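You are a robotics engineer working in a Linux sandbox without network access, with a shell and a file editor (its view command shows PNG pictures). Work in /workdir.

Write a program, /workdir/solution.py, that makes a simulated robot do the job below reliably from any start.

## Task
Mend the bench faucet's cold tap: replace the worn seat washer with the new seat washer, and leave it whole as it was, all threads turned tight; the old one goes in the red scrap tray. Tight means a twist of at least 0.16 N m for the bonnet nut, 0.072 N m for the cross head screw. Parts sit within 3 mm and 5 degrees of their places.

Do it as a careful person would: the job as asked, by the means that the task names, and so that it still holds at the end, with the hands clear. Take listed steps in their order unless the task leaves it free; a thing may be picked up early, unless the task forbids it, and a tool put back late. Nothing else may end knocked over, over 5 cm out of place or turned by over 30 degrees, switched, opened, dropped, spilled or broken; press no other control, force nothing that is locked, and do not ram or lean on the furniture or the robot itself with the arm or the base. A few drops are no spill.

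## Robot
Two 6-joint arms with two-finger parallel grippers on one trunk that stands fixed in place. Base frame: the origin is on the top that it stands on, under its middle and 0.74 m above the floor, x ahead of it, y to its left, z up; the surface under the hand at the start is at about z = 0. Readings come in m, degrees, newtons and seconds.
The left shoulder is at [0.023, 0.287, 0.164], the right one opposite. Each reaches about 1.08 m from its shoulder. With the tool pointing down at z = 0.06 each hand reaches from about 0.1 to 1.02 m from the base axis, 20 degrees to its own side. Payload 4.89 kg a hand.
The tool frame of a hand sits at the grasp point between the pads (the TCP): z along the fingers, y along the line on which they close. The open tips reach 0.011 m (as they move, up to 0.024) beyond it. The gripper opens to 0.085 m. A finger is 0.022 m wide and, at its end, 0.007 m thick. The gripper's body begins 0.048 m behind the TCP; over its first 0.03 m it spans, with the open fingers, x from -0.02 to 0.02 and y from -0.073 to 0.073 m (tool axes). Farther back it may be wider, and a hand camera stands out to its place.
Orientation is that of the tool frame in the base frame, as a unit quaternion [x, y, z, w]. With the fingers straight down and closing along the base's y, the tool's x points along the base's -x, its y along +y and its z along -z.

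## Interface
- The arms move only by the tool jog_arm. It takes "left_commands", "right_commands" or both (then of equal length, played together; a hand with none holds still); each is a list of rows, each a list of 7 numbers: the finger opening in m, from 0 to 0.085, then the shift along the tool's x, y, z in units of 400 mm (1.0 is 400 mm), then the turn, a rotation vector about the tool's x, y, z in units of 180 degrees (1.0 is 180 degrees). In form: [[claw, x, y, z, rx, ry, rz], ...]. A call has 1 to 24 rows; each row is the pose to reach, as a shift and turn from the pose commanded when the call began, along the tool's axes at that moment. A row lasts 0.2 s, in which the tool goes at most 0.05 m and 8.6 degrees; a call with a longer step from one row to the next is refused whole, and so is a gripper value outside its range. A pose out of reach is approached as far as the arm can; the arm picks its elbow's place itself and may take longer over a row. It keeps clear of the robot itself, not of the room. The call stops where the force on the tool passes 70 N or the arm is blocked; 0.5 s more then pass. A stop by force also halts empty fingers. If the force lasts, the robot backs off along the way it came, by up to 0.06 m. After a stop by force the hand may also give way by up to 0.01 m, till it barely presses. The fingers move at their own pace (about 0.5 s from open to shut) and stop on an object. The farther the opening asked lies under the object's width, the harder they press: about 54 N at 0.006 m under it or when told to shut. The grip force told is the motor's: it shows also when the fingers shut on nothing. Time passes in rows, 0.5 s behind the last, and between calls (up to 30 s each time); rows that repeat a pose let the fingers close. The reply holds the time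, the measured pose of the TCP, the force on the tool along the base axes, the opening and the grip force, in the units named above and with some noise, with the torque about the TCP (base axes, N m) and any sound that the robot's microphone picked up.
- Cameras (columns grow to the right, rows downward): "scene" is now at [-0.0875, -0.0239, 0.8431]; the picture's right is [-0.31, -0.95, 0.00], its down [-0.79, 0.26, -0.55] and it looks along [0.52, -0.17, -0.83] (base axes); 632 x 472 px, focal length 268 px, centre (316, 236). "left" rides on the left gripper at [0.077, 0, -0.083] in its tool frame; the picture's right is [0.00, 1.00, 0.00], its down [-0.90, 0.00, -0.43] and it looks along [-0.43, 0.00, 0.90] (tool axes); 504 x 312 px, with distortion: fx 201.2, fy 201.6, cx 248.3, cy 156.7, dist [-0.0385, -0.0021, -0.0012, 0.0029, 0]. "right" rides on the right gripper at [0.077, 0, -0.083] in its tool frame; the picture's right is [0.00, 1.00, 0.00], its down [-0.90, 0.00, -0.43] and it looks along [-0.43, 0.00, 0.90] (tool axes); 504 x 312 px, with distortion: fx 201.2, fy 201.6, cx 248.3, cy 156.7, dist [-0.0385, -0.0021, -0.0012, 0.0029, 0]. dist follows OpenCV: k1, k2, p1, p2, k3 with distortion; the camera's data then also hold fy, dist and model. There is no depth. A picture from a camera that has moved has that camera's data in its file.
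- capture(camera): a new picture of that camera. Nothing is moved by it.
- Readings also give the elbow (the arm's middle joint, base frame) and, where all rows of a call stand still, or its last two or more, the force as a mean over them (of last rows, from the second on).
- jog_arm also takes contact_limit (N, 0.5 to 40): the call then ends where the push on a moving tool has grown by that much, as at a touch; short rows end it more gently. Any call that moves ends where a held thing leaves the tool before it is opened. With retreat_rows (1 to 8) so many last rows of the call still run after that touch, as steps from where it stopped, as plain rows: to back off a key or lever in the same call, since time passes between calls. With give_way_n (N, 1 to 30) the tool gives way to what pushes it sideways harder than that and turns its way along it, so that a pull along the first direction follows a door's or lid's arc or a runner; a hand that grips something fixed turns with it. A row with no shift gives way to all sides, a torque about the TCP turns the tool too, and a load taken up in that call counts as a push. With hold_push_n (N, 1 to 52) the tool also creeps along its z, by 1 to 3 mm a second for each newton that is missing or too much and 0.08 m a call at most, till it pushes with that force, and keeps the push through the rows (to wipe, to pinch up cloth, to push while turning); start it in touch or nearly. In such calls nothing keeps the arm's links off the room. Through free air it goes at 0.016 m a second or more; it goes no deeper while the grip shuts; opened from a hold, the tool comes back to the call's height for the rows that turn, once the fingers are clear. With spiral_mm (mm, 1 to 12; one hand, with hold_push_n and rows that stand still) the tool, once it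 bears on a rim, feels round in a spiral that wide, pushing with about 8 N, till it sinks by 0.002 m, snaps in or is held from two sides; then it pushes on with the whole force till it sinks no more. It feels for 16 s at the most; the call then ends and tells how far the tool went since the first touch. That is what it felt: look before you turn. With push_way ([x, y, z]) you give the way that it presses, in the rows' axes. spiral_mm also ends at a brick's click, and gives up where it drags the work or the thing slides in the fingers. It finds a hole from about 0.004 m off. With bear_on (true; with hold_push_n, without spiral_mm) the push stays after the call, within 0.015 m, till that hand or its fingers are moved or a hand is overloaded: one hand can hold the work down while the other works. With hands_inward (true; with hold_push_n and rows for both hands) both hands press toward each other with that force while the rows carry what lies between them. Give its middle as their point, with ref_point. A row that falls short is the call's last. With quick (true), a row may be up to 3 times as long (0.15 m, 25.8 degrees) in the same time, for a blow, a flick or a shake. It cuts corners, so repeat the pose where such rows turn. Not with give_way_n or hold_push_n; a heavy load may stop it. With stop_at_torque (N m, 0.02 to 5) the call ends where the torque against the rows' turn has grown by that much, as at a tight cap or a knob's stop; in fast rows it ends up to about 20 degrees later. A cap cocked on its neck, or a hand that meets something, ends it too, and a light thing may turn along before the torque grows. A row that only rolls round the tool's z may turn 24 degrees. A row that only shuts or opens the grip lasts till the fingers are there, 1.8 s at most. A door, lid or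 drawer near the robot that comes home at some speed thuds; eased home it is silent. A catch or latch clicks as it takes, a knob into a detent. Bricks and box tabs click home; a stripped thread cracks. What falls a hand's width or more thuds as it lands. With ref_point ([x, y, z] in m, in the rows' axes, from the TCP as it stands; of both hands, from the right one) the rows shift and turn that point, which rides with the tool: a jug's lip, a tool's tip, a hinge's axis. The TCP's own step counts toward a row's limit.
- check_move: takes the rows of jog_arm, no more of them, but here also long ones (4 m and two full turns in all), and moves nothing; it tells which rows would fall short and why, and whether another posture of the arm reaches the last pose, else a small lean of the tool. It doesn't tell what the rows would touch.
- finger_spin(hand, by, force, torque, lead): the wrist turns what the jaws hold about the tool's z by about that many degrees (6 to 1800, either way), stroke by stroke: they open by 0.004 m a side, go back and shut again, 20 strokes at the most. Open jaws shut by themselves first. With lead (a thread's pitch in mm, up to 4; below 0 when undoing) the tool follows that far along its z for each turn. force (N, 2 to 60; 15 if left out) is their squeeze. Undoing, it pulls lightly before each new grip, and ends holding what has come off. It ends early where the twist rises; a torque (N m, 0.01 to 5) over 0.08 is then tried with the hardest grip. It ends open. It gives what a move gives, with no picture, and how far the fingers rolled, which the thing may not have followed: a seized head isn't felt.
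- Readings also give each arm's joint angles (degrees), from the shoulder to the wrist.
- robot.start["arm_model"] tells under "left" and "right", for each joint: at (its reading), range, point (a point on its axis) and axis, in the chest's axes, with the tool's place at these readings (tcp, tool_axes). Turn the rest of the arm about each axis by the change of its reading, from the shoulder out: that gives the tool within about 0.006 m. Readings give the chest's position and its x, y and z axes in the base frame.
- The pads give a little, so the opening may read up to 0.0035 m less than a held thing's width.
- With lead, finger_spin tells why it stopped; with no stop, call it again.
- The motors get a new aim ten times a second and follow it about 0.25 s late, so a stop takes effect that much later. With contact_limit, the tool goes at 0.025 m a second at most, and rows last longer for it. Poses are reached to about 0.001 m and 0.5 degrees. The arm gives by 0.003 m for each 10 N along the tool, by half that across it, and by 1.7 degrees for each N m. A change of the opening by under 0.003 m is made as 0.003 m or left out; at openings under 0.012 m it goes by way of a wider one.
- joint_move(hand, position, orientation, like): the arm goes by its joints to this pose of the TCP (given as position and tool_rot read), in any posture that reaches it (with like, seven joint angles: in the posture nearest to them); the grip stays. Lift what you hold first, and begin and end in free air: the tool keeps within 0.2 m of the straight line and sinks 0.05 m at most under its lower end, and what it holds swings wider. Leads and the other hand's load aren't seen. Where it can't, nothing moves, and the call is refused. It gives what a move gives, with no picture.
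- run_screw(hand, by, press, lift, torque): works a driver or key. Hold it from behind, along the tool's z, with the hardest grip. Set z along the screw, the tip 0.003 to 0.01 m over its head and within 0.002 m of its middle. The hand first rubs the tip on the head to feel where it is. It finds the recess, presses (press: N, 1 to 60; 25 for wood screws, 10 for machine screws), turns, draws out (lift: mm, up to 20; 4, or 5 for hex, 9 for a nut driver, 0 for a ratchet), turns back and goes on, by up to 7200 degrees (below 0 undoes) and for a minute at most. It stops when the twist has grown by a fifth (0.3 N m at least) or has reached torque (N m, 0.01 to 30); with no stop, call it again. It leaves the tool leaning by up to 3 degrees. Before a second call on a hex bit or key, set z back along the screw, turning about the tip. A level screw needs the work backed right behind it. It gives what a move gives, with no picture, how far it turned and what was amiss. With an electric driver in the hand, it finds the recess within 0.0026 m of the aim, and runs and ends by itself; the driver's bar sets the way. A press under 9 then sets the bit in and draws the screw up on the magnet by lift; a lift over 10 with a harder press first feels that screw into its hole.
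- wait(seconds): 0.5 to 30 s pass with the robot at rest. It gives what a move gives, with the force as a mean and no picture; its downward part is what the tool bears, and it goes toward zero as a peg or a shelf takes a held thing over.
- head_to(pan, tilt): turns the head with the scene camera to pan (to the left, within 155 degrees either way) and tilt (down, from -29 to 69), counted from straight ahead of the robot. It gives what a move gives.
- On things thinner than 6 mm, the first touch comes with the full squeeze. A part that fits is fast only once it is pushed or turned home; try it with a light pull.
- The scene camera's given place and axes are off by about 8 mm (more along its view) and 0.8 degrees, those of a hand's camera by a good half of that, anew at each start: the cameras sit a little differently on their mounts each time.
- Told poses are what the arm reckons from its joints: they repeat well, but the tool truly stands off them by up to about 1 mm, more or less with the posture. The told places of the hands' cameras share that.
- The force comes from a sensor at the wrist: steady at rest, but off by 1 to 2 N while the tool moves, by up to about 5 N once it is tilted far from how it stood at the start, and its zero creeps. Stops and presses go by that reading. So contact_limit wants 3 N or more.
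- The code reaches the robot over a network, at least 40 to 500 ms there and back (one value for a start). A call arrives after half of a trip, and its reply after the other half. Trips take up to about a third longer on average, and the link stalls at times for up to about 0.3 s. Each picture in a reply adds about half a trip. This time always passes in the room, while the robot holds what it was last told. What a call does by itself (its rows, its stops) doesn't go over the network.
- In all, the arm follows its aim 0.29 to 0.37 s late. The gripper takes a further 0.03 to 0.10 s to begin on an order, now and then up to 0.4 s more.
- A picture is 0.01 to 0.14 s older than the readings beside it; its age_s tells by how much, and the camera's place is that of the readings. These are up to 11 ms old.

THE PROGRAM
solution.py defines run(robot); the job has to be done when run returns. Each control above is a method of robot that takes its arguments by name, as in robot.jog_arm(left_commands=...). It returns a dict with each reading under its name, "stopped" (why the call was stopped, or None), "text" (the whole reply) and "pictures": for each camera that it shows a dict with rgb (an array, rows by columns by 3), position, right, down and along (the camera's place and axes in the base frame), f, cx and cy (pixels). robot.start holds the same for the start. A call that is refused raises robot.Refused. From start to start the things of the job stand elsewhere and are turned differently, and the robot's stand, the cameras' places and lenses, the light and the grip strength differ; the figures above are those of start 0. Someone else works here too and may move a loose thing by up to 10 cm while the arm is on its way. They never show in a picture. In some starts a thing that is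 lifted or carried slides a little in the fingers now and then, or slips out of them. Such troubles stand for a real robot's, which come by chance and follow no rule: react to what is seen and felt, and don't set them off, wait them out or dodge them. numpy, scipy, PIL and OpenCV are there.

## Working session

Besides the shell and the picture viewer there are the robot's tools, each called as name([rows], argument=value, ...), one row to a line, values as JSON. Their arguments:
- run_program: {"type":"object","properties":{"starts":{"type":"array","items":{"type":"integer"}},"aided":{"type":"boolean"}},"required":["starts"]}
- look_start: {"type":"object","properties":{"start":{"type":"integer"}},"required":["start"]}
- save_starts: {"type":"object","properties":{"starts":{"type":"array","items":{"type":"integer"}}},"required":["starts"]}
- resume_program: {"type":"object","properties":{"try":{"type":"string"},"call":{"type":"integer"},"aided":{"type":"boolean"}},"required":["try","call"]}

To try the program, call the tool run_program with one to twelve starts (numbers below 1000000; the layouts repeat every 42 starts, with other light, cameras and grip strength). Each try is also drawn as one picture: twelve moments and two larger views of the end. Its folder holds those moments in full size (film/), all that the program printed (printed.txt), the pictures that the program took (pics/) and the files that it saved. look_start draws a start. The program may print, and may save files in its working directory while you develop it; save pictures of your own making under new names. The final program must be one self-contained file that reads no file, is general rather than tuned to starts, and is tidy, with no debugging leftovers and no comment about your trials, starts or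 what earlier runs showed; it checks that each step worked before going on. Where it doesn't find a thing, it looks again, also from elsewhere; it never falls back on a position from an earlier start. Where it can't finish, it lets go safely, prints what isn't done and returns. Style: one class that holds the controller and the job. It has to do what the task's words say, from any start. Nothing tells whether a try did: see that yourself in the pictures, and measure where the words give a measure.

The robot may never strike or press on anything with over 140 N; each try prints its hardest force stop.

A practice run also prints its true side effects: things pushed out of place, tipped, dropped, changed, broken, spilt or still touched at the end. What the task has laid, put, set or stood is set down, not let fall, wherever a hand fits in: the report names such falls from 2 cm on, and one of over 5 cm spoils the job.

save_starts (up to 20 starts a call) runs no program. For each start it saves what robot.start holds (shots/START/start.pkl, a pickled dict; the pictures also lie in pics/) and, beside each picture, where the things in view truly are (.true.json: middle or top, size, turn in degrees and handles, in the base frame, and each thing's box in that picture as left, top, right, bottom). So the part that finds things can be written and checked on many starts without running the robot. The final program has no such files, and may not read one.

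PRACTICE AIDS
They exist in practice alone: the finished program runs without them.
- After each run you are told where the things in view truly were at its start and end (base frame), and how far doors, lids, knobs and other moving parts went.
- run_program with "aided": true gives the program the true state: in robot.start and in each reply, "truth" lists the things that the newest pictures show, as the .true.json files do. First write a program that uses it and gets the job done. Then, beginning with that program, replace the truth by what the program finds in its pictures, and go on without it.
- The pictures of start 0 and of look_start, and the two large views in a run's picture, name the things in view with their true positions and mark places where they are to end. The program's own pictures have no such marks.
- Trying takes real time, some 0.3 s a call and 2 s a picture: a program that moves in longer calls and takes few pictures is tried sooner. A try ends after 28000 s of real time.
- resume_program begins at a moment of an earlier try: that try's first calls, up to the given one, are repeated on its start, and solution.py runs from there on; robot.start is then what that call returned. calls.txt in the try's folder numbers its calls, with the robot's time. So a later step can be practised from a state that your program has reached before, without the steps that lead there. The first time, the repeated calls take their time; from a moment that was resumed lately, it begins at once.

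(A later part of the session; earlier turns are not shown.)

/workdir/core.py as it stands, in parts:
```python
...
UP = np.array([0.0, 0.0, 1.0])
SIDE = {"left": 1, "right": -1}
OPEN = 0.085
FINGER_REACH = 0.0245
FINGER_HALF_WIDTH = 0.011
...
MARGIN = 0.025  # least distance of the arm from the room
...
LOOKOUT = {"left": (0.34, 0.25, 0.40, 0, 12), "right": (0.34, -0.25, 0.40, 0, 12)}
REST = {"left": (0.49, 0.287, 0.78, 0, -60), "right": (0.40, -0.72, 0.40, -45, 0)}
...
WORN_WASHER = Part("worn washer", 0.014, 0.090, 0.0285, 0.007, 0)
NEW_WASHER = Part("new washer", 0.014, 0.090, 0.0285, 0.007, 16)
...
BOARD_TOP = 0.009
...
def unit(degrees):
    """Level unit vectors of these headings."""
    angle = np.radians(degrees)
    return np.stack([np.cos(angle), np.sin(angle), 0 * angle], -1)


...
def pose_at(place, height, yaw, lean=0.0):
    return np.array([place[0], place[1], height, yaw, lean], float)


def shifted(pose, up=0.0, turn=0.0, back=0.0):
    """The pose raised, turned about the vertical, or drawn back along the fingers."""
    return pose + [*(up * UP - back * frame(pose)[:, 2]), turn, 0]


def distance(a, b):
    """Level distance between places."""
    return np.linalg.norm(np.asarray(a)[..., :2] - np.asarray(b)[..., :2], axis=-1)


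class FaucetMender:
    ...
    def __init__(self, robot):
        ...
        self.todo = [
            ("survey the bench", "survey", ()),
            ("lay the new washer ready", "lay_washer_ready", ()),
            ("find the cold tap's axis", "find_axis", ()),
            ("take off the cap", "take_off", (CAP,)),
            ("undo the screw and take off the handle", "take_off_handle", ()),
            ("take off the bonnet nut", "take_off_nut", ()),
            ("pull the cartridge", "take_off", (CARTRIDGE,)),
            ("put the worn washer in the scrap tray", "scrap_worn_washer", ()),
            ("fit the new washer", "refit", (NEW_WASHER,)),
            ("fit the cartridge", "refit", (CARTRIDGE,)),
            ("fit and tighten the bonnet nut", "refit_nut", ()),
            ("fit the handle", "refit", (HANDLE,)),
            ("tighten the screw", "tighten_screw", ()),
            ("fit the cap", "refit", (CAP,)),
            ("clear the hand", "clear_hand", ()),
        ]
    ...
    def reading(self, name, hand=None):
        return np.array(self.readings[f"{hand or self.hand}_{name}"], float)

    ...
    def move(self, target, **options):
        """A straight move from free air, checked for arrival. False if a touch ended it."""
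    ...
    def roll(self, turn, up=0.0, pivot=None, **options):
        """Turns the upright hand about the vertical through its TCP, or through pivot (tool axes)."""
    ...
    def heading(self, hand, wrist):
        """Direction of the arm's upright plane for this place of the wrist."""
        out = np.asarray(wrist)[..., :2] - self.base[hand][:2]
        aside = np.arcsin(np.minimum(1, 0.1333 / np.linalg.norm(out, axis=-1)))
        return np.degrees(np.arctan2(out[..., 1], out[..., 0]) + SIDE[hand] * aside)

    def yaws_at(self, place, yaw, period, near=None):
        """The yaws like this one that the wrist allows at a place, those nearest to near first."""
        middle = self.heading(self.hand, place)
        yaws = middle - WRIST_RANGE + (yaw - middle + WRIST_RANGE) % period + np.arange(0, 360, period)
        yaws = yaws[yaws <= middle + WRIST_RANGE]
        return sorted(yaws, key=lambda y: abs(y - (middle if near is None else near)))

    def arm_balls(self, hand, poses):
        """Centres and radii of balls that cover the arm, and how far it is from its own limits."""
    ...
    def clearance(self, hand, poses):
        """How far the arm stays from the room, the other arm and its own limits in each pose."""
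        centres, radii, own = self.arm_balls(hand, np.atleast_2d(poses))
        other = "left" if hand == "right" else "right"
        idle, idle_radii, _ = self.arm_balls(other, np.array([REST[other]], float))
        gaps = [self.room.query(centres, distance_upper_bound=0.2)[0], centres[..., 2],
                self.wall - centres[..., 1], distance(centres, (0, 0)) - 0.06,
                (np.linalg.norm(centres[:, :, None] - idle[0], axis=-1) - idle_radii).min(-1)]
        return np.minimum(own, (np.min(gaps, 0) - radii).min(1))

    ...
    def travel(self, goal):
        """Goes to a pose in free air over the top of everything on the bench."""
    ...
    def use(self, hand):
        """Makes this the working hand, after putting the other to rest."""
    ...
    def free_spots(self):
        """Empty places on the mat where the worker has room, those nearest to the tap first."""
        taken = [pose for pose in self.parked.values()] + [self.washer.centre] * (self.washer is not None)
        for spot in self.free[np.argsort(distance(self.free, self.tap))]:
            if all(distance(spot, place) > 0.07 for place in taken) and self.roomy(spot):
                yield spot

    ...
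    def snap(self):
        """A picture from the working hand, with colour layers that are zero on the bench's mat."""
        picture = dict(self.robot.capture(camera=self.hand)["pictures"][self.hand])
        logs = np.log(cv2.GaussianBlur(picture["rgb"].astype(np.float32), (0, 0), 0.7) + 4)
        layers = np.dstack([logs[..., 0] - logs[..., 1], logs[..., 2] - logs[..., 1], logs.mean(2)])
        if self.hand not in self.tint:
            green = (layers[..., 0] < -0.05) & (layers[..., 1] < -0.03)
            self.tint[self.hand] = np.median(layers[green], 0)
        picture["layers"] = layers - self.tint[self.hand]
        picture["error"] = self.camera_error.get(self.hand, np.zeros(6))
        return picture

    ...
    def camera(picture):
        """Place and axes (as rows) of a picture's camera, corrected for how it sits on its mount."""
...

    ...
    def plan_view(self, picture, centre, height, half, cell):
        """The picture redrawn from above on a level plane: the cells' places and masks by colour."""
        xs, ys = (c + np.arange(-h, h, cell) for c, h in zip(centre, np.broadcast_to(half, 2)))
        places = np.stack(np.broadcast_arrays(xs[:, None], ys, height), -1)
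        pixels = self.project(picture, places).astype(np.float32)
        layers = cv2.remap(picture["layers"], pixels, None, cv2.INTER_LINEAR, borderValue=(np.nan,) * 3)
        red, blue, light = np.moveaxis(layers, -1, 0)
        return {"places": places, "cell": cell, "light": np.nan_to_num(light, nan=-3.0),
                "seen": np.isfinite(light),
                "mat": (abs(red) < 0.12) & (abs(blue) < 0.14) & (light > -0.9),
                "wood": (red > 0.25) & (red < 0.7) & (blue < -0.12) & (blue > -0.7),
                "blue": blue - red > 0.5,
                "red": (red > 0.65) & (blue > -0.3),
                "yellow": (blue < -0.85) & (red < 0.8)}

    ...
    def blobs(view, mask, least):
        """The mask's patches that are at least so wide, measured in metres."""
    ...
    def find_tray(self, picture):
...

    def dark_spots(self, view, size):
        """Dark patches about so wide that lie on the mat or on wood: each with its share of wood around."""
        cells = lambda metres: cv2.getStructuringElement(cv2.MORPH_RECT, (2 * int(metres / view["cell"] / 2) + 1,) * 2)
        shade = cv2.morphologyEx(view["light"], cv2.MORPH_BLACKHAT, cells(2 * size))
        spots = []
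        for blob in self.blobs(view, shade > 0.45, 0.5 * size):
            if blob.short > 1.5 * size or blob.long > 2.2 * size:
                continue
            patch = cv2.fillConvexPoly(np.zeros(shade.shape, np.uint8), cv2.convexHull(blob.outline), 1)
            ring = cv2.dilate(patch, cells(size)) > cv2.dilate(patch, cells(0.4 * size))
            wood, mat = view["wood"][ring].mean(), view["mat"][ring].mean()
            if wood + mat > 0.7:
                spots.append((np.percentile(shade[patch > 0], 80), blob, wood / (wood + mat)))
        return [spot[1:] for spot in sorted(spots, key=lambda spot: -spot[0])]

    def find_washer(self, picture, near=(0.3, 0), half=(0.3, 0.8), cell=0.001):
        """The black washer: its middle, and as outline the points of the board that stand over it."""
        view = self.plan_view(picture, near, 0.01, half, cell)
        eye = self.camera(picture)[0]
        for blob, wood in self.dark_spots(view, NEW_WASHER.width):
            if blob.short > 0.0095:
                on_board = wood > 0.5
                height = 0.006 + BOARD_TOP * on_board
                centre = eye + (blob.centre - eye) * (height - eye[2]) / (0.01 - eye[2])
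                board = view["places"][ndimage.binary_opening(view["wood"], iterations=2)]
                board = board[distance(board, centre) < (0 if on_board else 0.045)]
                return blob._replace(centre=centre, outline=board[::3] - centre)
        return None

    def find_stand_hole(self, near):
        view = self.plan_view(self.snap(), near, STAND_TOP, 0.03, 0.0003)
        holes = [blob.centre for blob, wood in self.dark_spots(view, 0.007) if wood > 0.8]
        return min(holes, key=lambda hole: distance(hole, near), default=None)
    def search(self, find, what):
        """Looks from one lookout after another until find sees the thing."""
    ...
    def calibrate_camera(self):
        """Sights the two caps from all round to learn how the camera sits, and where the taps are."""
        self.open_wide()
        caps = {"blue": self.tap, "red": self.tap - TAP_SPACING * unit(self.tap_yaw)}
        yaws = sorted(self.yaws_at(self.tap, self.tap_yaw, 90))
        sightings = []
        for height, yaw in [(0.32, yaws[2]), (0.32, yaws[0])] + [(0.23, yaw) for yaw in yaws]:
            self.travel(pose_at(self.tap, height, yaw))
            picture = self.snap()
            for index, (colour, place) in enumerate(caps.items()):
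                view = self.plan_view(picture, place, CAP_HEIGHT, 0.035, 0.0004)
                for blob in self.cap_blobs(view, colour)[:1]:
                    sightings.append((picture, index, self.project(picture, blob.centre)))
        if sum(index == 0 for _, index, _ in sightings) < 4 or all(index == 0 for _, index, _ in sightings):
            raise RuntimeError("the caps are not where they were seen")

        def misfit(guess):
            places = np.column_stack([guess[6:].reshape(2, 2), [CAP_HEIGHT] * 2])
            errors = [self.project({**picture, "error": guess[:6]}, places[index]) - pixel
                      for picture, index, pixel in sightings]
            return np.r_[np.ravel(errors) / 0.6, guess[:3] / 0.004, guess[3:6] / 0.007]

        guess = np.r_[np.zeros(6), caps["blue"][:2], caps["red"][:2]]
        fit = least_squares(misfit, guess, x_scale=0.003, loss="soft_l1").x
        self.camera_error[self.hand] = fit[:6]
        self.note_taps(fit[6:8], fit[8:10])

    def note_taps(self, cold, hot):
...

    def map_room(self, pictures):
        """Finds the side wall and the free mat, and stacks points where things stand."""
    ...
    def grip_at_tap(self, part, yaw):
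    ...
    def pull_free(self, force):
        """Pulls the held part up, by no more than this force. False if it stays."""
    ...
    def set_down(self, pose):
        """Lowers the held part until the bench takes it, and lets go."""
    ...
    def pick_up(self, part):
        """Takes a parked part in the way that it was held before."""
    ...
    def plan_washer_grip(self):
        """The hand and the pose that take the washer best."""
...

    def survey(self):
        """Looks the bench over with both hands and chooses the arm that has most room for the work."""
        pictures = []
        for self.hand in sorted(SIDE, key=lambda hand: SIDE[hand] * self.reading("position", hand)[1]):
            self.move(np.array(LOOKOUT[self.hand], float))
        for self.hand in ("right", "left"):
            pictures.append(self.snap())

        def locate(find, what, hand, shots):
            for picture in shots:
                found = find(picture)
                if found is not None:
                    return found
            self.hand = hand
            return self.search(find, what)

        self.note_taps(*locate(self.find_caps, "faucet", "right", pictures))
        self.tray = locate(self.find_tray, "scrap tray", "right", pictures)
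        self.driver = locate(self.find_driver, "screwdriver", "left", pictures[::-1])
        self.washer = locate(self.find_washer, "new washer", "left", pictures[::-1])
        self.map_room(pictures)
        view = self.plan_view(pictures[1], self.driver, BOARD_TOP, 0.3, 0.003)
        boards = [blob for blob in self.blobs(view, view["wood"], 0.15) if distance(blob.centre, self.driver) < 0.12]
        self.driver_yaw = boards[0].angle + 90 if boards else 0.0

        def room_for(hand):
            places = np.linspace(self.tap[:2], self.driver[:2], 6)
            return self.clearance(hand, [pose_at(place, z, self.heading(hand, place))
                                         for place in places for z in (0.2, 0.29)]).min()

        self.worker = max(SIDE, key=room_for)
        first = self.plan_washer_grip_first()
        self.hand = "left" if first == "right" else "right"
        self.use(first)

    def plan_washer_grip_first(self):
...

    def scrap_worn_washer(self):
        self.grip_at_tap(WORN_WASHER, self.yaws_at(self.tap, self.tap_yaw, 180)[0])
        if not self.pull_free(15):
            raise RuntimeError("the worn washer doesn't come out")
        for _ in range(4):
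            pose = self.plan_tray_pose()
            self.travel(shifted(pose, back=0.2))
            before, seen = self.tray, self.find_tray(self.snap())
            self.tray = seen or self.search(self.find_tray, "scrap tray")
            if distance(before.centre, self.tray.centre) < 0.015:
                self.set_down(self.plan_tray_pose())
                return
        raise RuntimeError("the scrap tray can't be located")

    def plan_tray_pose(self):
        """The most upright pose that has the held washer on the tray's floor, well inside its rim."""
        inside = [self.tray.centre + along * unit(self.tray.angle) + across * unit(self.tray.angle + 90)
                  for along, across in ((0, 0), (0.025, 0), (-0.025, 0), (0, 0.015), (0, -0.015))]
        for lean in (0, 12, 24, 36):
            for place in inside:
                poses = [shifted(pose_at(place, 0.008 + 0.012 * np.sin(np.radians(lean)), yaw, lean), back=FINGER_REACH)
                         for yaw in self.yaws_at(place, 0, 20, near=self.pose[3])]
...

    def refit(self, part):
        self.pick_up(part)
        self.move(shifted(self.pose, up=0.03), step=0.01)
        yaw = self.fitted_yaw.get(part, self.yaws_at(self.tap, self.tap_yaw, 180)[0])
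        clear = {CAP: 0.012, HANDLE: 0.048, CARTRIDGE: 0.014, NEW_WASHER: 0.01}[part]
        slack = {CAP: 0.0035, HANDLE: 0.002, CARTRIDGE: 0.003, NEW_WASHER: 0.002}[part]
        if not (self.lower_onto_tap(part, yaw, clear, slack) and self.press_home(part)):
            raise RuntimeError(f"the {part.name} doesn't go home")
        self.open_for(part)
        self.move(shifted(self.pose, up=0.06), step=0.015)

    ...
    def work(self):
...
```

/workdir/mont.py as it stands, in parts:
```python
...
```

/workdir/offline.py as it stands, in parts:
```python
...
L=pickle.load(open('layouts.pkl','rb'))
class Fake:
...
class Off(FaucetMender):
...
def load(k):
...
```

View /workdir/v/a.png

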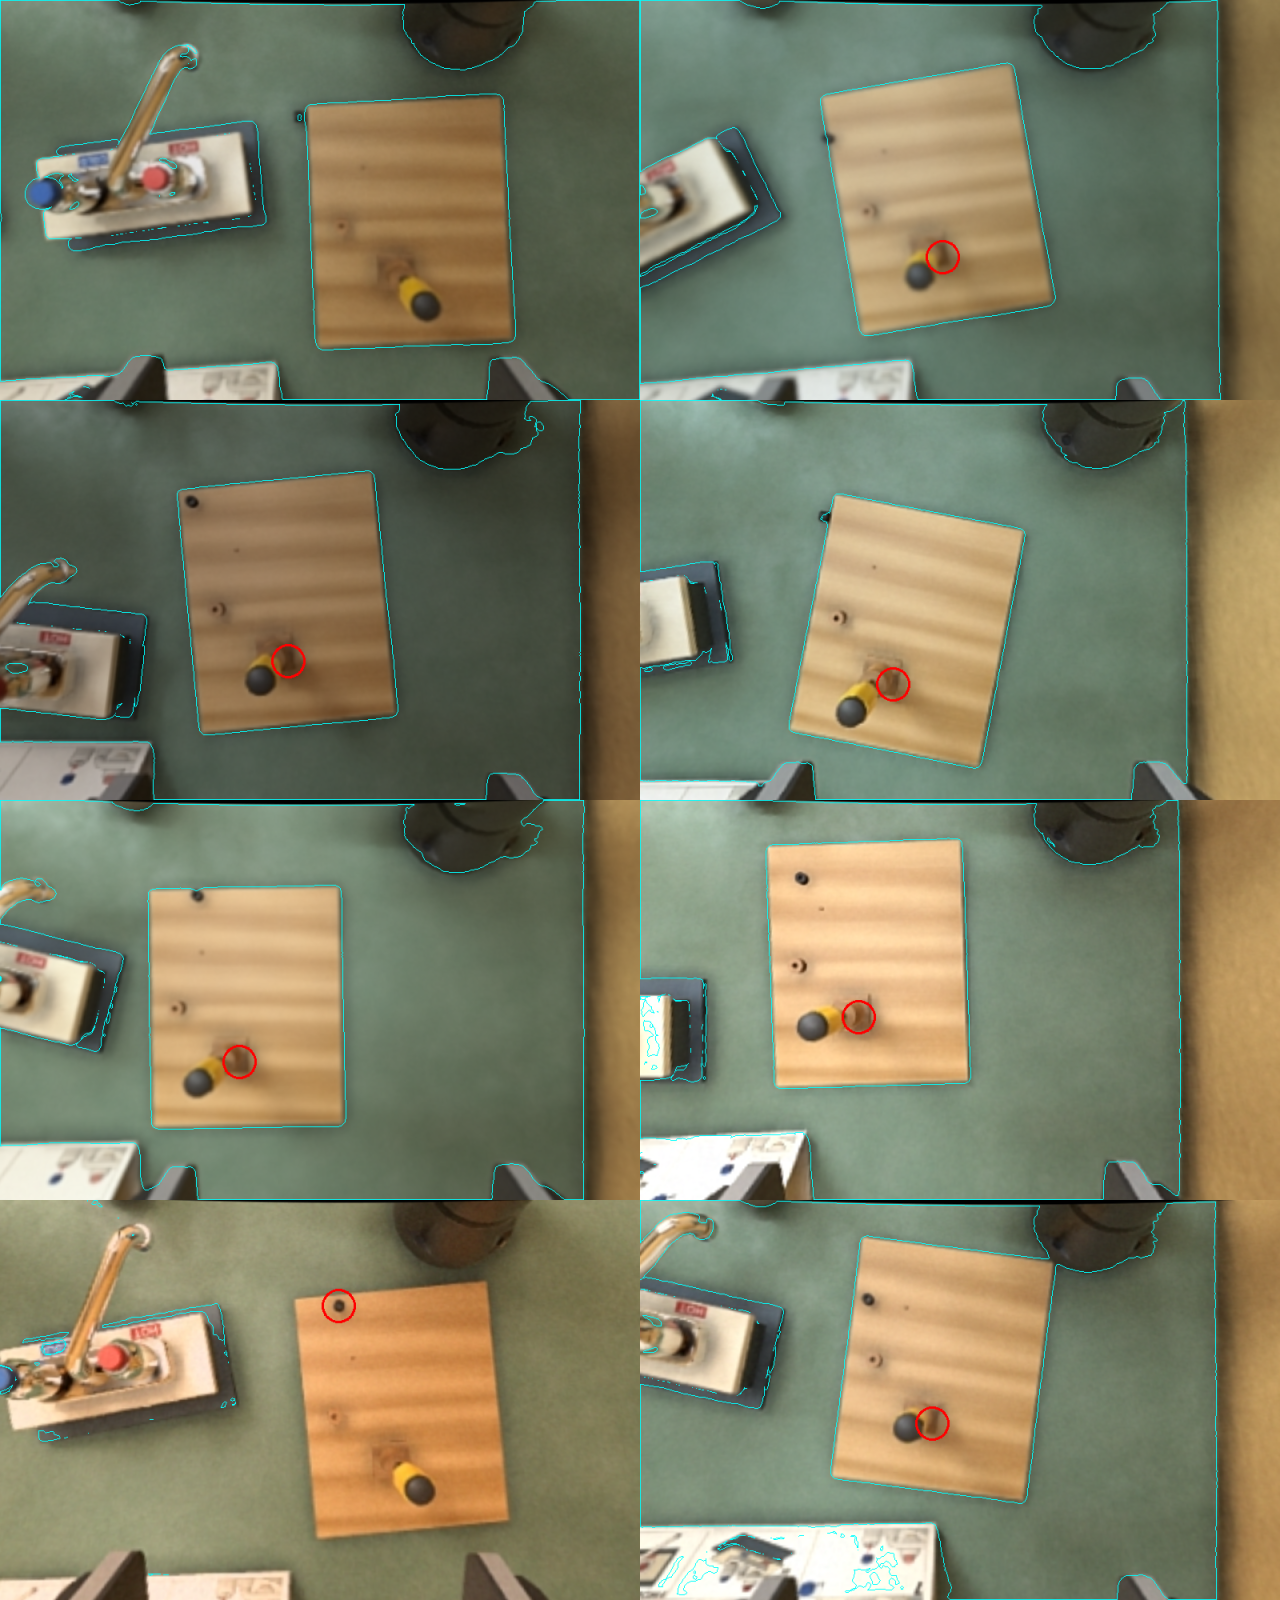

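```bash
cd /workdir && python - <<'E'
import re
s=open('core.py').read()
a=s.index('            green = (layers[..., 0] < -0.05)'); b=s.index('        picture["layers"] = layers - self.tint')
s=s[:a]+'''            bench = layers[:len(layers) * 3 // 5].reshape(-1, 3)
            greenest = np.median(bench[bench[:, 0] < np.percentile(bench[:, 0], 40)], 0)
            self.tint[self.hand] = np.median(bench[abs(bench - greenest)[:, :2].max(1) < 0.1], 0)
'''+s[b:]
s=s.replace('''"light": np.nan_to_num(light, nan=-3.0),
                "seen": np.isfinite(light),''','''"light": np.nan_to_num(light, nan=-3.0),
                "warmth": np.nan_to_num(red - blue),''')
open('core.py','w').write(s)
E
python - <<E
from offline import *
from mont import mont
rows=[]
for k in range(42):
  out='%2d'%k
  for h in ('left','right'):
    j=Off(Fake(k)); j.hand=h; p=j.snap()
    v=j.plan_view(p,(0.3,0.2),0.01,(0.27,0.42),0.001)
    lv=v['light']-0.7*np.clip(v['warmth'],0,0.7)
    sh=cv2.morphologyEx(lv,cv2.MORPH_BLACKHAT,np.ones((27,27),np.uint8))
    sh=cv2.morphologyEx(sh,cv2.MORPH_OPEN,cv2.getStructuringElement(cv2.MORPH_ELLIPSE,(7,7)))
    w=L[k]['new seat washer']['centre']
    near=distance(v['places'],w)<0.022
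    i=np.unravel_index(np.argmax(sh*near),sh.shape)
    good=(v['mat']|v['wood']).astype(np.float32)
    ring=np.zeros((45,45),np.float32); cv2.circle(ring,(22,22),18,1,5); ring/=ring.sum()
    around=cv2.filter2D(good,-1,ring)
    f=sh*(~near)*(around>0.75)*(v['warmth']<0.4)
    i2=np.unravel_index(np.argmax(f),sh.shape)
    out+=' | %.2f warm %5.2f around %.2f  false %.2f warm %5.2f %s'%(sh[i],v['warmth'][i],around[i],f[i2],v['warmth'][i2],v['places'][i2][:2].round(2))
  print(out)
E
```

```text
 0 | 0.83 warm  0.01 around 0.87  false 3.38 warm  0.00 [ 0.03 -0.22] | 0.37 warm  0.40 around 0.58  false 2.95 warm  0.00 [0.03 0.27]
 1 | 0.60 warm  0.36 around 0.05  false 1.19 warm  0.36 [0.5  0.07] | 1.10 warm  0.68 around 1.00  false 3.05 warm  0.00 [0.03 0.23]
 2 | 0.70 warm  0.00 around 1.00  false 3.31 warm  0.00 [ 0.03 -0.2 ] | 0.95 warm  0.03 around 1.00  false 2.93 warm  0.00 [0.03 0.25]
 3 | 0.79 warm  0.02 around 0.83  false 3.38 warm  0.00 [ 0.03 -0.22] | 0.91 warm  0.09 around 0.91  false 2.86 warm  0.00 [0.03 0.27]
 4 | 0.71 warm  0.60 around 1.00  false 3.29 warm  0.00 [ 0.03 -0.22] | 0.22 warm  0.82 around 0.57  false 2.97 warm  0.00 [0.03 0.25]
 5 | 0.95 warm  0.66 around 1.00  false 3.44 warm  0.00 [ 0.03 -0.22] | 0.00 warm  0.00 around 0.00  false 2.94 warm  0.00 [0.03 0.26]
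 6 | 0.64 warm -0.03 around 1.00  false 3.35 warm  0.00 [ 0.03 -0.2 ] | 0.96 warm  1.18 around 0.30  false 3.07 warm  0.00 [0.03 0.27]
 7 | 0.62 warm  0.23 around 0.49  false 3.29 warm  0.00 [ 0.03 -0.2 ] | 0.96 warm  0.28 around 0.96  false 2.98 warm  0.00 [0.03 0.24]
 8 | 0.54 warm  0.25 around 0.32  false 3.24 warm  0.00 [ 0.03 -0.2 ] | 1.22 warm  0.73 around 0.91  false 2.87 warm  0.00 [0.03 0.27]
 9 | 0.75 warm  0.29 around 0.32  false 3.36 warm  0.00 [ 0.03 -0.19] | 1.05 warm  0.61 around 1.00  false 2.91 warm  0.00 [0.03 0.26]
10 | 0.74 warm  0.58 around 1.00  false 3.36 warm  0.00 [ 0.03 -0.2 ] | 0.00 warm  0.00 around 0.00  false 2.95 warm  0.00 [0.03 0.28]
11 | 0.78 warm  0.05 around 1.00  false 0.97 warm  0.38 [0.54 0.02] | 1.32 warm  0.09 around 1.00  false 3.05 warm  0.00 [0.03 0.23]
12 | 0.57 warm  0.56 around 1.00  false 1.26 warm  0.30 [0.49 0.03] | 1.41 warm  1.09 around 0.60  false 3.09 warm  0.00 [0.03 0.25]
13 | 0.67 warm -0.00 around 1.00  false 1.19 warm  0.38 [0.52 0.07] | 0.88 warm  0.04 around 1.00  false 3.02 warm  0.00 [0.03 0.22]
14 | 0.49 warm  0.52 around 1.00  false 3.34 warm  0.00 [ 0.03 -0.21] | 1.28 warm  0.84 around 1.00  false 3.13 warm  0.00 [0.03 0.23]
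15 | 0.71 warm -0.00 around 0.82  false 0.60 warm  0.10 [0.57 0.59] | 1.08 warm  0.09 around 0.96  false 2.94 warm  0.00 [0.03 0.24]
16 | 0.74 warm  0.37 around 0.65  false 0.51 warm  0.09 [0.41 0.17] | 0.92 warm  0.56 around 0.93  false 3.03 warm  0.00 [0.03 0.23]
17 | 0.53 warm  0.04 around 0.79  false 1.30 warm  0.40 [0.51 0.03] | 1.27 warm  0.43 around 0.94  false 2.93 warm  0.00 [0.03 0.24]
18 | 0.81 warm  0.49 around 0.88  false 1.29 warm  0.39 [0.5  0.05] | 1.11 warm  0.47 around 0.96  false 3.06 warm  0.00 [0.03 0.2 ]
19 | 0.71 warm  0.23 around 0.91  false 3.43 warm  0.00 [ 0.03 -0.22] | 1.29 warm  0.60 around 0.95  false 3.05 warm  0.00 [0.03 0.23]
20 | 0.74 warm -0.03 around 1.00  false 3.39 warm  0.00 [ 0.03 -0.22] | 1.12 warm  0.18 around 1.00  false 3.05 warm  0.00 [0.03 0.23]
21 | 0.97 warm  0.80 around 0.95  false 3.38 warm  0.00 [ 0.03 -0.19] | 0.00 warm  0.00 around 0.00  false 3.08 warm  0.00 [0.03 0.26]
22 | 0.64 warm  0.35 around 0.11  false 1.06 warm  0.22 [0.51 0.07] | 1.01 warm  0.69 around 0.92  false 2.96 warm  0.00 [0.03 0.24]
23 | 0.83 warm  0.52 around 1.00  false 1.44 warm  0.40 [0.5  0.04] | 0.00 warm  0.00 around 0.00  false 3.05 warm  0.00 [0.03 0.27]
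24 | 1.01 warm  0.15 around 0.80  false 1.30 warm  0.38 [0.51 0.06] | 1.03 warm  0.29 around 0.95  false 3.00 warm  0.00 [0.03 0.23]
25 | 0.58 warm  0.29 around 0.92  false 3.35 warm  0.00 [ 0.03 -0.22] | 1.34 warm  0.60 around 0.95  false 3.05 warm  0.00 [0.03 0.26]
26 | 0.56 warm  0.27 around 0.52  false 1.12 warm  0.37 [0.51 0.07] | 1.32 warm  0.75 around 1.00  false 2.94 warm  0.00 [0.03 0.27]
27 | 0.74 warm  0.11 around 0.41  false 1.12 warm  0.39 [0.52 0.09] | 1.08 warm  0.53 around 0.95  false 2.99 warm  0.00 [0.03 0.24]
28 | 0.55 warm  0.32 around 1.00  false 3.36 warm  0.00 [ 0.03 -0.21] | 1.31 warm  0.85 around 1.00  false 3.05 warm  0.00 [0.03 0.24]
29 | 0.84 warm  0.14 around 0.88  false 1.28 warm  0.39 [0.51 0.08] | 1.01 warm  0.10 around 0.94  false 3.07 warm  0.00 [0.03 0.24]
30 | 0.79 warm  0.24 around 0.79  false 3.40 warm  0.00 [ 0.03 -0.22] | 1.03 warm  0.67 around 1.00  false 3.06 warm  0.00 [0.03 0.24]
31 | 0.61 warm  0.55 around 0.96  false 3.25 warm  0.00 [ 0.03 -0.22] | 1.11 warm  0.74 around 1.00  false 3.17 warm  0.00 [0.03 0.24]
32 | 1.09 warm  0.55 around 1.00  false 1.31 warm  0.20 [0.14 0.2 ] | 0.00 warm  0.00 around 0.00  false 3.00 warm  0.00 [0.03 0.28]
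33 | 0.79 warm  0.60 around 1.00  false 1.10 warm  0.31 [0.21 0.22] | 0.00 warm  0.00 around 0.00  false 3.05 warm  0.00 [0.03 0.23]
34 | 0.54 warm  0.35 around 0.46  false 1.36 warm  0.40 [0.52 0.02] | 1.09 warm  0.69 around 1.00  false 2.99 warm  0.00 [0.03 0.24]
35 | 0.74 warm  0.16 around 1.00  false 1.19 warm  0.26 [0.49 0.04] | 0.00 warm  0.00 around 0.00  false 3.09 warm  0.00 [0.03 0.27]
36 | 0.68 warm  0.52 around 0.88  false 3.38 warm  0.00 [ 0.03 -0.22] | 1.10 warm  0.55 around 0.52  false 3.03 warm  0.00 [0.03 0.26]
37 | 0.53 warm  0.43 around 0.96  false 1.25 warm  0.39 [0.5  0.04] | 1.09 warm  0.80 around 1.00  false 2.99 warm  0.00 [0.03 0.24]
38 | 0.70 warm -0.02 around 0.72  false 3.27 warm  0.00 [ 0.03 -0.19] | 1.06 warm  0.01 around 0.83  false 2.90 warm  0.00 [0.03 0.26]
39 | 0.68 warm  0.44 around 0.84  false 0.87 warm  0.19 [0.22 0.18] | 0.54 warm  0.71 around 0.91  false 3.08 warm  0.00 [0.03 0.24]
40 | 0.68 warm  0.49 around 0.89  false 3.30 warm  0.00 [ 0.03 -0.2 ] | 1.03 warm  0.74 around 0.91  false 3.01 warm  0.00 [0.03 0.27]
41 | 0.54 warm  0.33 around 0.78  false 3.45 warm  0.00 [ 0.03 -0.22] | 0.97 warm  0.52 around 0.98  false 3.01 warm  0.00 [0.03 0.2 ]
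```

```bash
cd /workdir && python - <<'E'
s=open('core.py').read()
s=s.replace('''"wood": (red > 0.25) & (red < 0.7) & (blue < -0.12) & (blue > -0.7),''','''"wood": (red - blue > 0.3) & (red > 0.12) & (red < 0.7) & (blue < -0.04) & (blue > -0.7),''')
open('core.py','w').write(s)
E
python - <<E
from offline import *
from mont import mont
rows=[]
for k in range(42):
  out='%2d'%k
  for h in ('left','right'):
    j=Off(Fake(k)); j.hand=h; p=j.snap()
    v=j.plan_view(p,(0.3,0.2),0.01,(0.27,0.42),0.001)
    lv=ndimage.gaussian_filter(v['light'],2.5)
    offs=np.round(15*unit(np.arange(0,360,30))[:,:2]).astype(int)
    ring=np.array([np.roll(lv,o,(0,1)) for o in offs])
    good=(v['mat']|v['wood']).astype(np.float32)
    around=np.mean([np.roll(good,o,(0,1)) for o in offs],0)
    sh=ring.min(0)-lv
    w=L[k]['new seat washer']['centre']
    near=distance(v['places'],w)<0.025
    sc=sh-0.5*lv
    ok=(sh>0.15)&(lv>-2.5)
    i=np.unravel_index(np.argmax(sc*near*ok),sh.shape)
    f=sc*(~near)*(around>0.7)*ok
    i2=np.unravel_index(np.argmax(f),sh.shape)
    out+=' | %.2f %5.2f %.2f  false %.2f %5.2f %s'%(sh[i],lv[i],around[i],sh[i2],lv[i2],v['places'][i2][:2].round(2)) if f.max()>0 else ' | %.2f %5.2f %.2f'%(sh[i],lv[i],around[i])+' '*30
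  print(out)
E
```

```text
 0 | 0.75 -0.76 0.83  false 0.73 -1.46 [ 0.3  -0.02] | 0.00 -3.00 0.00  false 0.62 -0.71 [0.29 0.16]
 1 | 0.66 -0.34 1.00  false 0.65 -1.33 [ 0.4  -0.03] | 1.04 -1.00 1.00  false 0.44 -0.51 [0.34 0.15]
 2 | 0.65 -0.65 1.00  false 0.81 -1.88 [ 0.31 -0.08] | 0.90 -1.08 1.00  false 0.97 -1.42 [ 0.32 -0.04]
 3 | 0.75 -0.79 0.92  false 0.55 -1.15 [ 0.3 -0.2] | 0.87 -1.09 0.92  false 0.45 -0.56 [0.26 0.06]
 4 | 0.82 -0.86 1.00  false 0.71 -1.48 [ 0.31 -0.07] | 0.00 -3.00 0.25  false 1.07 -1.47 [0.37 0.08]
 5 | 0.91 -1.00 1.00  false 0.35 -0.91 [0.37 0.09] | 0.00 -3.00 0.08  false 0.77 -1.45 [0.37 0.13]
 6 | 0.57 -0.62 1.00  false 0.27 -1.13 [0.1  0.49] | 0.41 -0.77 0.75  false 1.15 -1.89 [0.26 0.23]
 7 | 0.50 -0.44 1.00  false 1.00 -1.45 [ 0.36 -0.21] | 0.68 -1.04 0.92  false 0.30 -0.72 [0.37 0.29]
 8 | 0.41 -0.38 0.83  false 0.29 -1.10 [ 0.41 -0.  ] | 0.87 -1.25 1.00  false 0.42 -0.92 [0.4  0.36]
 9 | 0.76 -0.54 1.00  false 0.68 -1.59 [ 0.24 -0.09] | 0.91 -0.92 1.00  false 0.38 -0.46 [0.25 0.14]
10 | 0.72 -0.80 1.00  false 0.26 -1.01 [0.11 0.47] | 0.00 -3.00 0.25  false 0.82 -1.61 [0.22 0.25]
11 | 0.75 -0.75 1.00  false 1.03 -1.76 [ 0.23 -0.17] | 1.13 -1.39 1.00  false 0.46 -0.54 [0.26 0.07]
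12 | 0.54 -0.60 1.00  false 0.27 -1.17 [0.1  0.47] | 0.00 -3.00 0.25  false 0.67 -1.58 [0.26 0.16]
13 | 0.62 -0.66 1.00  false 0.58 -1.25 [ 0.33 -0.15] | 0.83 -1.00 1.00  false 0.20 -0.64 [0.43 0.25]
14 | 0.70 -0.55 1.00  false 1.16 -1.52 [ 0.41 -0.12] | 1.02 -1.28 1.00  false 0.62 -0.72 [0.36 0.05]
15 | 0.64 -0.65 0.92  false 1.50 -2.19 [ 0.23 -0.09] | 1.01 -1.35 1.00  false 1.35 -1.60 [0.23 0.06]
16 | 0.90 -0.63 1.00  false 0.72 -1.48 [ 0.39 -0.08] | 0.99 -0.98 1.00  false 0.39 -0.59 [ 0.4  -0.03]
17 | 0.53 -0.58 1.00  false 0.68 -1.16 [ 0.44 -0.09] | 0.94 -1.29 1.00  false 0.51 -0.92 [0.43 0.38]
18 | 0.68 -0.72 0.92  false 0.39 -1.44 [0.1  0.48] | 0.91 -1.24 1.00  false 0.31 -0.72 [0.35 0.18]
19 | 0.52 -0.78 1.00  false 0.64 -1.14 [0.31 0.02] | 0.75 -1.30 0.83  false 0.44 -0.62 [0.33 0.35]
20 | 0.67 -0.77 1.00  false 0.82 -1.62 [ 0.41 -0.12] | 1.05 -1.32 1.00  false 0.47 -0.58 [0.35 0.07]
21 | 0.65 -1.37 1.00  false 0.51 -1.37 [0.11 0.47] | 0.00 -3.00 0.25  false 0.52 -1.38 [0.25 0.3 ]
22 | 0.63 -0.36 1.00  false 0.68 -1.36 [ 0.33 -0.2 ] | 1.10 -1.03 1.00  false 0.51 -0.51 [0.34 0.1 ]
23 | 0.82 -0.86 1.00  false 1.02 -1.56 [0.31 0.  ] | 0.00 -3.00 0.25  false 0.36 -0.64 [0.36 0.34]
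24 | 0.99 -1.01 0.92  false 0.89 -1.65 [ 0.34 -0.16] | 0.85 -1.18 1.00  false 0.82 -1.10 [ 0.33 -0.13]
25 | 0.40 -0.48 0.83  false 0.70 -1.46 [ 0.29 -0.02] | 0.94 -1.36 0.92  false 0.61 -0.69 [0.28 0.15]
26 | 0.46 -0.34 1.00  false 0.71 -1.51 [ 0.28 -0.09] | 1.06 -1.20 1.00  false 0.56 -0.68 [0.27 0.13]
27 | 0.57 -0.51 0.83  false 0.67 -1.54 [ 0.3  -0.12] | 0.97 -1.10 1.00  false 0.42 -0.48 [0.3  0.06]
28 | 0.66 -0.41 1.00  false 0.86 -1.53 [ 0.33 -0.14] | 1.10 -1.16 1.00  false 0.47 -0.80 [ 0.34 -0.08]
29 | 0.70 -0.89 0.92  false 0.95 -1.72 [ 0.31 -0.13] | 0.71 -1.11 0.83  false 0.54 -1.00 [0.45 0.38]
30 | 0.98 -0.73 1.00  false 0.83 -1.41 [ 0.36 -0.19] | 1.13 -1.05 1.00  false 0.68 -1.09 [ 0.35 -0.13]
31 | 0.69 -0.71 1.00  false 0.84 -1.44 [ 0.25 -0.02] | 0.84 -1.03 1.00  false 0.77 -1.29 [0.32 0.12]
32 | 1.18 -1.13 1.00  false 1.02 -0.97 [0.14 0.2 ] | 0.00 -3.00 0.25  false 0.51 -1.05 [0.29 0.28]
33 | 0.85 -0.82 1.00  false 0.66 -0.56 [0.21 0.22] | 0.00 -3.00 0.25  false 0.69 -1.33 [0.35 0.13]
34 | 0.60 -0.38 1.00  false 0.42 -1.35 [ 0.34 -0.12] | 1.03 -1.04 1.00  false 0.37 -0.87 [0.43 0.35]
35 | 0.72 -1.28 1.00  false 0.41 -1.33 [0.1  0.47] | 0.00 -3.00 0.25  false 0.67 -1.34 [0.33 0.12]
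36 | 0.47 -0.57 0.92  false 0.36 -0.59 [0.43 0.45] | 0.00 -3.00 0.25  false 1.10 -1.63 [0.29 0.27]
37 | 0.73 -0.50 1.00  false 0.70 -1.61 [ 0.43 -0.06] | 1.02 -1.08 1.00  false 0.40 -0.47 [0.28 0.15]
38 | 0.67 -0.64 0.92  false 1.63 -2.06 [ 0.31 -0.09] | 0.92 -1.05 0.92  false 0.68 -1.10 [0.31 0.07]
39 | 0.54 -0.53 0.83  false 0.20 -0.93 [0.09 0.47] | 0.17 -0.56 1.00  false 0.47 -1.27 [0.44 0.17]
40 | 0.73 -0.68 0.92  false 1.00 -1.85 [ 0.28 -0.07] | 1.01 -1.11 1.00  false 0.56 -0.80 [0.28 0.11]
41 | 0.48 -0.26 1.00  false 0.50 -1.14 [ 0.3  -0.16] | 1.06 -1.11 1.00  false 0.29 -0.47 [0.32 0.1 ]
```

```bash
cd /workdir && cat > edit.py <<'E'
import re
def swap(name,new,path='core.py'):
    "replace a method (with its decorator) by new text"
    s=open(path).read()
    m=re.search(r'^(    @staticmethod\n)?    def %s\(.*?(?=^    (?:def |@|# ---)|^def |\Z)'%name,s,re.S|re.M)
    assert m,name
    tail='\n\n' if s[m.end():].startswith('def ') else '\n'
    open(path,'w').write(s[:m.start()]+(new.strip('\n')+'\n'+tail if new.strip() else '')+s[m.end():])
def rep(a,b,path='core.py',n=1):
    s=open(path).read(); assert s.count(a)>=1 and (n==0 or s.count(a)==n),(s.count(a),a)
    open(path,'w').write(s.replace(a,b))
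E
python - <<'E'
from edit import *
rep('''
                "warmth": np.nan_to_num(red - blue),''','')
swap('dark_spots','''
    def dark_spots(self, view, size):
        """Lone dark patches about so wide on the mat or on wood, darkest first, each with its share of wood around."""
        cells = size / view["cell"]
        smooth = ndimage.gaussian_filter(view["light"], cells / 5.6)
        ring = np.round(1.1 * cells * unit(np.arange(0, 360, 22.5))[:, :2]).astype(int)
        around = lambda layer: np.array([np.roll(layer, shift, (0, 1)) for shift in ring])
        contrast = around(smooth).min(0) - smooth
        wood, mat = around(view["wood"]).mean(0), around(view["mat"]).mean(0)
        peaks = (contrast > 0.3) & (contrast == ndimage.maximum_filter(contrast, int(cells))) & (wood + mat > 0.7)
        for peak in sorted(map(tuple, np.argwhere(peaks)), key=lambda peak: -contrast[peak]):
            near = distance(view["places"], view["places"][peak]) < 1.1 * size
            level = (np.percentile(view["light"][near], 5) + smooth[peak] + contrast[peak]) / 2
            for blob in self.blobs(view, near & (view["light"] < level), 0.5 * size):
                if blob.short < 1.45 * size:
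                    yield blob, wood[peak] / (wood[peak] + mat[peak])
''')
swap('find_washer','''
    def find_washer(self, picture, near=(0.3, 0), half=(0.3, 0.8), cell=0.001):
        """The black washer: its middle, and as outline the points of the board that stand beside it."""
        view = self.plan_view(picture, near, 0.01, half, cell)
        eye = self.camera(picture)[0]
        for blob, wood in self.dark_spots(view, NEW_WASHER.width):
            on_board = wood > 0.5
            heights = np.r_[0.006 + BOARD_TOP * on_board, np.arange(0.05, 0.15, 0.01)]
            centre, *sight = eye + (blob.centre - eye) * (heights[:, None] - eye[2]) / (0.01 - eye[2])
            known = [*self.parked.values(), *self.base.values(), (0, 0)]
            if (blob.short > 0.0095 and self.room.query(sight)[0].min() > 0.02 and distance(centre, self.driver) > 0.04
                    and all(distance(centre, place) > (0.03 if len(place) == 5 else 0.09) for place in known)):
                board = view["places"][ndimage.binary_opening(view["wood"], iterations=2)]
                board = board[distance(board, centre) < (0 if on_board else 0.045)]
                return blob._replace(centre=centre, outline=board[::3] - centre)
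        return None
''')
swap('plan_washer_grip_first','')
swap('survey','''
    def survey(self):
        """Looks the bench over with both hands and chooses the arm that has most room for the work."""
        pictures = []
        for self.hand in sorted(SIDE, key=lambda hand: SIDE[hand] * self.reading("position", hand)[1]):
            self.move(np.array(LOOKOUT[self.hand], float))
        for self.hand in ("right", "left"):
            pictures.append(self.snap())

        def locate(find, what, hand):
            self.hand = hand
            sightings = map(find, pictures if hand == "right" else pictures[::-1])
            found = next((seen for seen in sightings if seen is not None), None)
            return self.search(find, what) if found is None else found

        self.note_taps(*locate(self.find_caps, "faucet", "right"))
        self.tray = locate(self.find_tray, "scrap tray", "right")
        self.driver = locate(self.find_driver, "screwdriver", "left")
        self.map_room(pictures)
        self.washer = locate(self.find_washer, "new washer", "left")
        view = self.plan_view(pictures[1], self.driver, BOARD_TOP, 0.3, 0.003)
        boards = [blob for blob in self.blobs(view, view["wood"], 0.15) if distance(blob.centre, self.driver) < 0.12]
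        self.driver_yaw = boards[0].angle + 90 if boards else 0.0

        def merit(hand):
            places = np.linspace(self.tap[:2], self.driver[:2], 6)
            poses = [pose_at(place, z, self.heading(hand, place)) for place in places for z in (0.2, 0.29)]
            at_tray = self.tray_pose(hand)
            return min(0.07, self.clearance(hand, poses).min()) - (0.035 if at_tray is None else at_tray[4] / 1500)

        self.hand = self.worker = max(SIDE, key=merit)
        first = self.plan_washer_grip()[0]
        self.hand = OTHER[first]
        self.use(first)
''')
rep('SIDE = {"left": 1, "right": -1}\n','SIDE = {"left": 1, "right": -1}\nOTHER = {"left": "right", "right": "left"}\n')
rep('''        other = "left" if hand == "right" else "right"
        idle, idle_radii, _ = self.arm_balls(other, np.array([REST[other]], float))''','''        idle, idle_radii, _ = self.arm_balls(OTHER[hand], np.array([REST[OTHER[hand]]], float))''')
swap('plan_tray_pose','''
    def tray_pose(self, hand):
        """The most upright pose that has a held washer on the tray's floor, well inside its rim."""
        inside = [self.tray.centre + along * unit(self.tray.angle) + across * unit(self.tray.angle + 90)
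                  for along, across in ((0, 0), (0.025, 0), (-0.025, 0), (0, 0.015), (0, -0.015))]
        for lean in (0, 12, 24):
            for place in inside:
                height = 0.008 + FINGER_HALF_WIDTH * np.sin(np.radians(lean))
                poses = np.array([shifted(pose_at(place, height, yaw, lean), back=FINGER_REACH)
                                  for yaw in self.heading(hand, place) + np.arange(-140, 141, 20)])
                clearance = np.minimum(self.clearance(hand, poses), self.clearance(hand, poses + [0, 0, 0.18, 0, 0]))
                if clearance.max() > MARGIN:
                    return poses[np.argmax(np.minimum(clearance, 0.05) - abs(np.arange(15) - 7) * 1e-4)]
        return None
''')
swap('scrap_worn_washer','''
    def scrap_worn_washer(self):
        if self.tray_pose(self.worker) is None:
            self.use(OTHER[self.worker])
        self.grip_at_tap(WORN_WASHER, self.yaws_at(self.tap, self.tap_yaw, 180)[0])
        if not self.pull_free(15):
            raise RuntimeError("the worn washer doesn't come out")
        steady = False
        for _ in range(5):
            pose = self.tray_pose(self.hand)
            if pose is None:
                break
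            if steady:
                self.set_down(pose)
                return
            self.travel(shifted(pose, up=0.18))
            before = self.tray.centre
            self.tray = self.find_tray(self.snap()) or self.search(self.find_tray, "scrap tray")
            steady = distance(before, self.tray.centre) < 0.02
        raise RuntimeError("the scrap tray is out of reach")
''')
rep('''        if sum(index == 0 for _, index, _ in sightings) < 4 or all(index == 0 for _, index, _ in sightings):
            raise''','''        seen = np.bincount([index for _, index, _ in sightings], minlength=2)
        if seen.max() < 4:
            raise''')
rep('''        self.note_taps(fit[6:8], fit[8:10])''','''        if seen.min() >= 2:
            self.note_taps(fit[6:8], fit[8:10])''')
rep('''            if distance(blob.centre, self.driver)''' if False else '''def refit(self, part):
        self.pick_up(part)''','''def refit(self, part):
        self.use(self.worker)
        self.pick_up(part)''')
E
cat > t1.py <<'E'
from offline import *
import sys
for k in map(int,sys.argv[1:]):
    t0=time.process_time()
    l=L[k]
    try: j=load(k)
    except RuntimeError as e: print(k,e); continue
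    err=lambda p,n:'%3.0f'%(1000*distance(p,l[n]['centre'])) if n in l else '  -'
    h,p=j.plan_washer_grip()
    n=0; spots=[]
    for i in range(6):
        s=next(j.free_spots(),None)
        if s is None: break
        j.parked[i]=s; spots.append(distance(s,j.tap))
    tp=j.tray_pose(j.worker)
    print('%2d'%k,'drv %3.0f'%((j.driver_yaw-l['short cross screwdriver']['yaw']+30)%60-30),'wash',err(j.washer.centre,'new seat washer'),'%2.0f'%(1000*(j.washer.centre[2]-l['new seat washer']['centre'][2])),'wall %.2f'%j.wall,j.worker[0],h[0],p[3:],'clr %2.0f'%(1000*j.clearance(h,p)[0]),'spots',len(spots),'%.2f'%max(spots+[0]),'tray',tp if tp is None else tp[4],'%.1fs'%(time.process_time()-t0))
E
(python t1.py $(seq 0 20) > v/o1 &  python t1.py $(seq 21 41) > v/o2; wait; cat v/o1 v/o2)
```

```text
 0 drv  -1 wash   7 -1 wall 0.75 l l [-90.   0.] clr 28 spots 6 0.16 tray 12.0 2.4s
 1 drv   0 wash   2  0 wall 0.63 l l [-20.   0.] clr 62 spots 6 0.32 tray 24.0 5.1s
 2 drv   0 wash   7  0 wall 0.58 r r [-90.   0.] clr 51 spots 6 0.17 tray 0.0 3.5s
3 search faucet
 4 drv  -1 wash   7  0 wall 0.75 l l [-60.  25.] clr 49 spots 6 0.25 tray 12.0 5.1s
 5 drv  -1 wash   8  0 wall 0.75 l l [ 0. 15.] clr 60 spots 6 0.19 tray 0.0 3.2s
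 6 drv   0 wash   6  0 wall 0.85 l l [-50.  15.] clr 39 spots 6 0.19 tray 0.0 3.1s
21 search faucet
22 drv   1 wash   2  0 wall 0.59 r r [0. 0.] clr 67 spots 6 0.19 tray 0.0 4.0s
23 drv  -0 wash   1  0 wall 0.74 l l [ 0. 15.] clr 28 spots 6 0.16 tray 12.0 3.2s
24 drv   0 wash   6 -1 wall 0.54 r r [70. 15.] clr 72 spots 6 0.24 tray 12.0 5.0s
25 drv   1 wash   3  0 wall 0.73 l l [-70.  25.] clr 59 spots 6 0.21 tray 0.0 3.3s
26 drv  -1 wash   7  0 wall 0.59 r r [-60.  15.] clr 31 spots 6 0.29 tray 12.0 5.3s
27 drv  -0 wash  12  0 wall 0.59 r r [-10.   0.] clr 28 spots 6 0.28 tray 0.0 3.5s
28 drv   0 wash   5  0 wall 0.55 r r [30.  0.] clr 33 spots 6 0.21 tray 0.0 4.3s
29 drv  -0 wash   8 -1 wall 0.63 l l [ 0. 35.] clr 37 spots 6 0.19 tray 24.0 3.3s
30 drv   0 wash   6  0 wall 0.54 r r [-40.  15.] clr 56 spots 6 0.28 tray 0.0 6.2s
31 drv  -0 wash   7  0 wall 0.78 l l [-20.  45.] clr 39 spots 6 0.26 tray 0.0 5.1s
32 drv  -0 wash   6  0 wall 0.84 l l [60. 25.] clr 38 spots 6 0.16 tray 0.0 3.2s
33 drv   1 wash   6  0 wall 0.85 l l [-60.  35.] clr 62 spots 6 0.16 tray 0.0 3.2s
34 drv   1 wash   3  0 wall 0.64 l l [0. 0.] clr 63 spots 6 0.21 tray 24.0 4.4s
35 drv   0 wash   9  0 wall 0.83 l l [-10.  55.] clr 43 spots 6 0.16 tray 0.0 2.8s
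36 drv   0 wash  10  0 wall 0.81 l l [-60.  15.] clr 43 spots 6 0.18 tray 0.0 3.7s
37 drv   1 wash   8  0 wall 0.64 r r [-70.  25.] clr 25 spots 6 0.21 tray 0.0 2.5s
38 drv   0 wash   9  0 wall 0.70 l l [-180.  -15.] clr 50 spots 6 0.44 tray 12.0 8.0s
39 drv   0 wash   8  0 wall 0.83 l l [-60.  15.] clr 33 spots 6 0.20 tray 0.0 3.7s
40 search screwdriver
41 drv   0 wash   6  0 wall 0.53 r r [20.  0.] clr 48 spots 6 0.20 tray 0.0 3.7sTraceback (most recent call last):
  File "/workdir/t1.py", line 6, in <module>
    try: j=load(k)
           ~~~~^^^
  File "/workdir/offline.py", line 17, in load
    j=Off(Fake(k)); j.survey(); return j
                    ~~~~~~~~^^
  File "/workdir/core.py", line 896, in survey
    first = self.plan_washer_grip()[0]
            ~~~~~~~~~~~~~~~~~~~~~^^
  File "/workdir/core.py", line 662, in plan_washer_grip
    poses, costs = map(np.array, zip(*self.washer_grips(self.washer)))
    ^^^^^^^^^^^^
ValueError: not enough values to unpack (expected 2, got 0)
```

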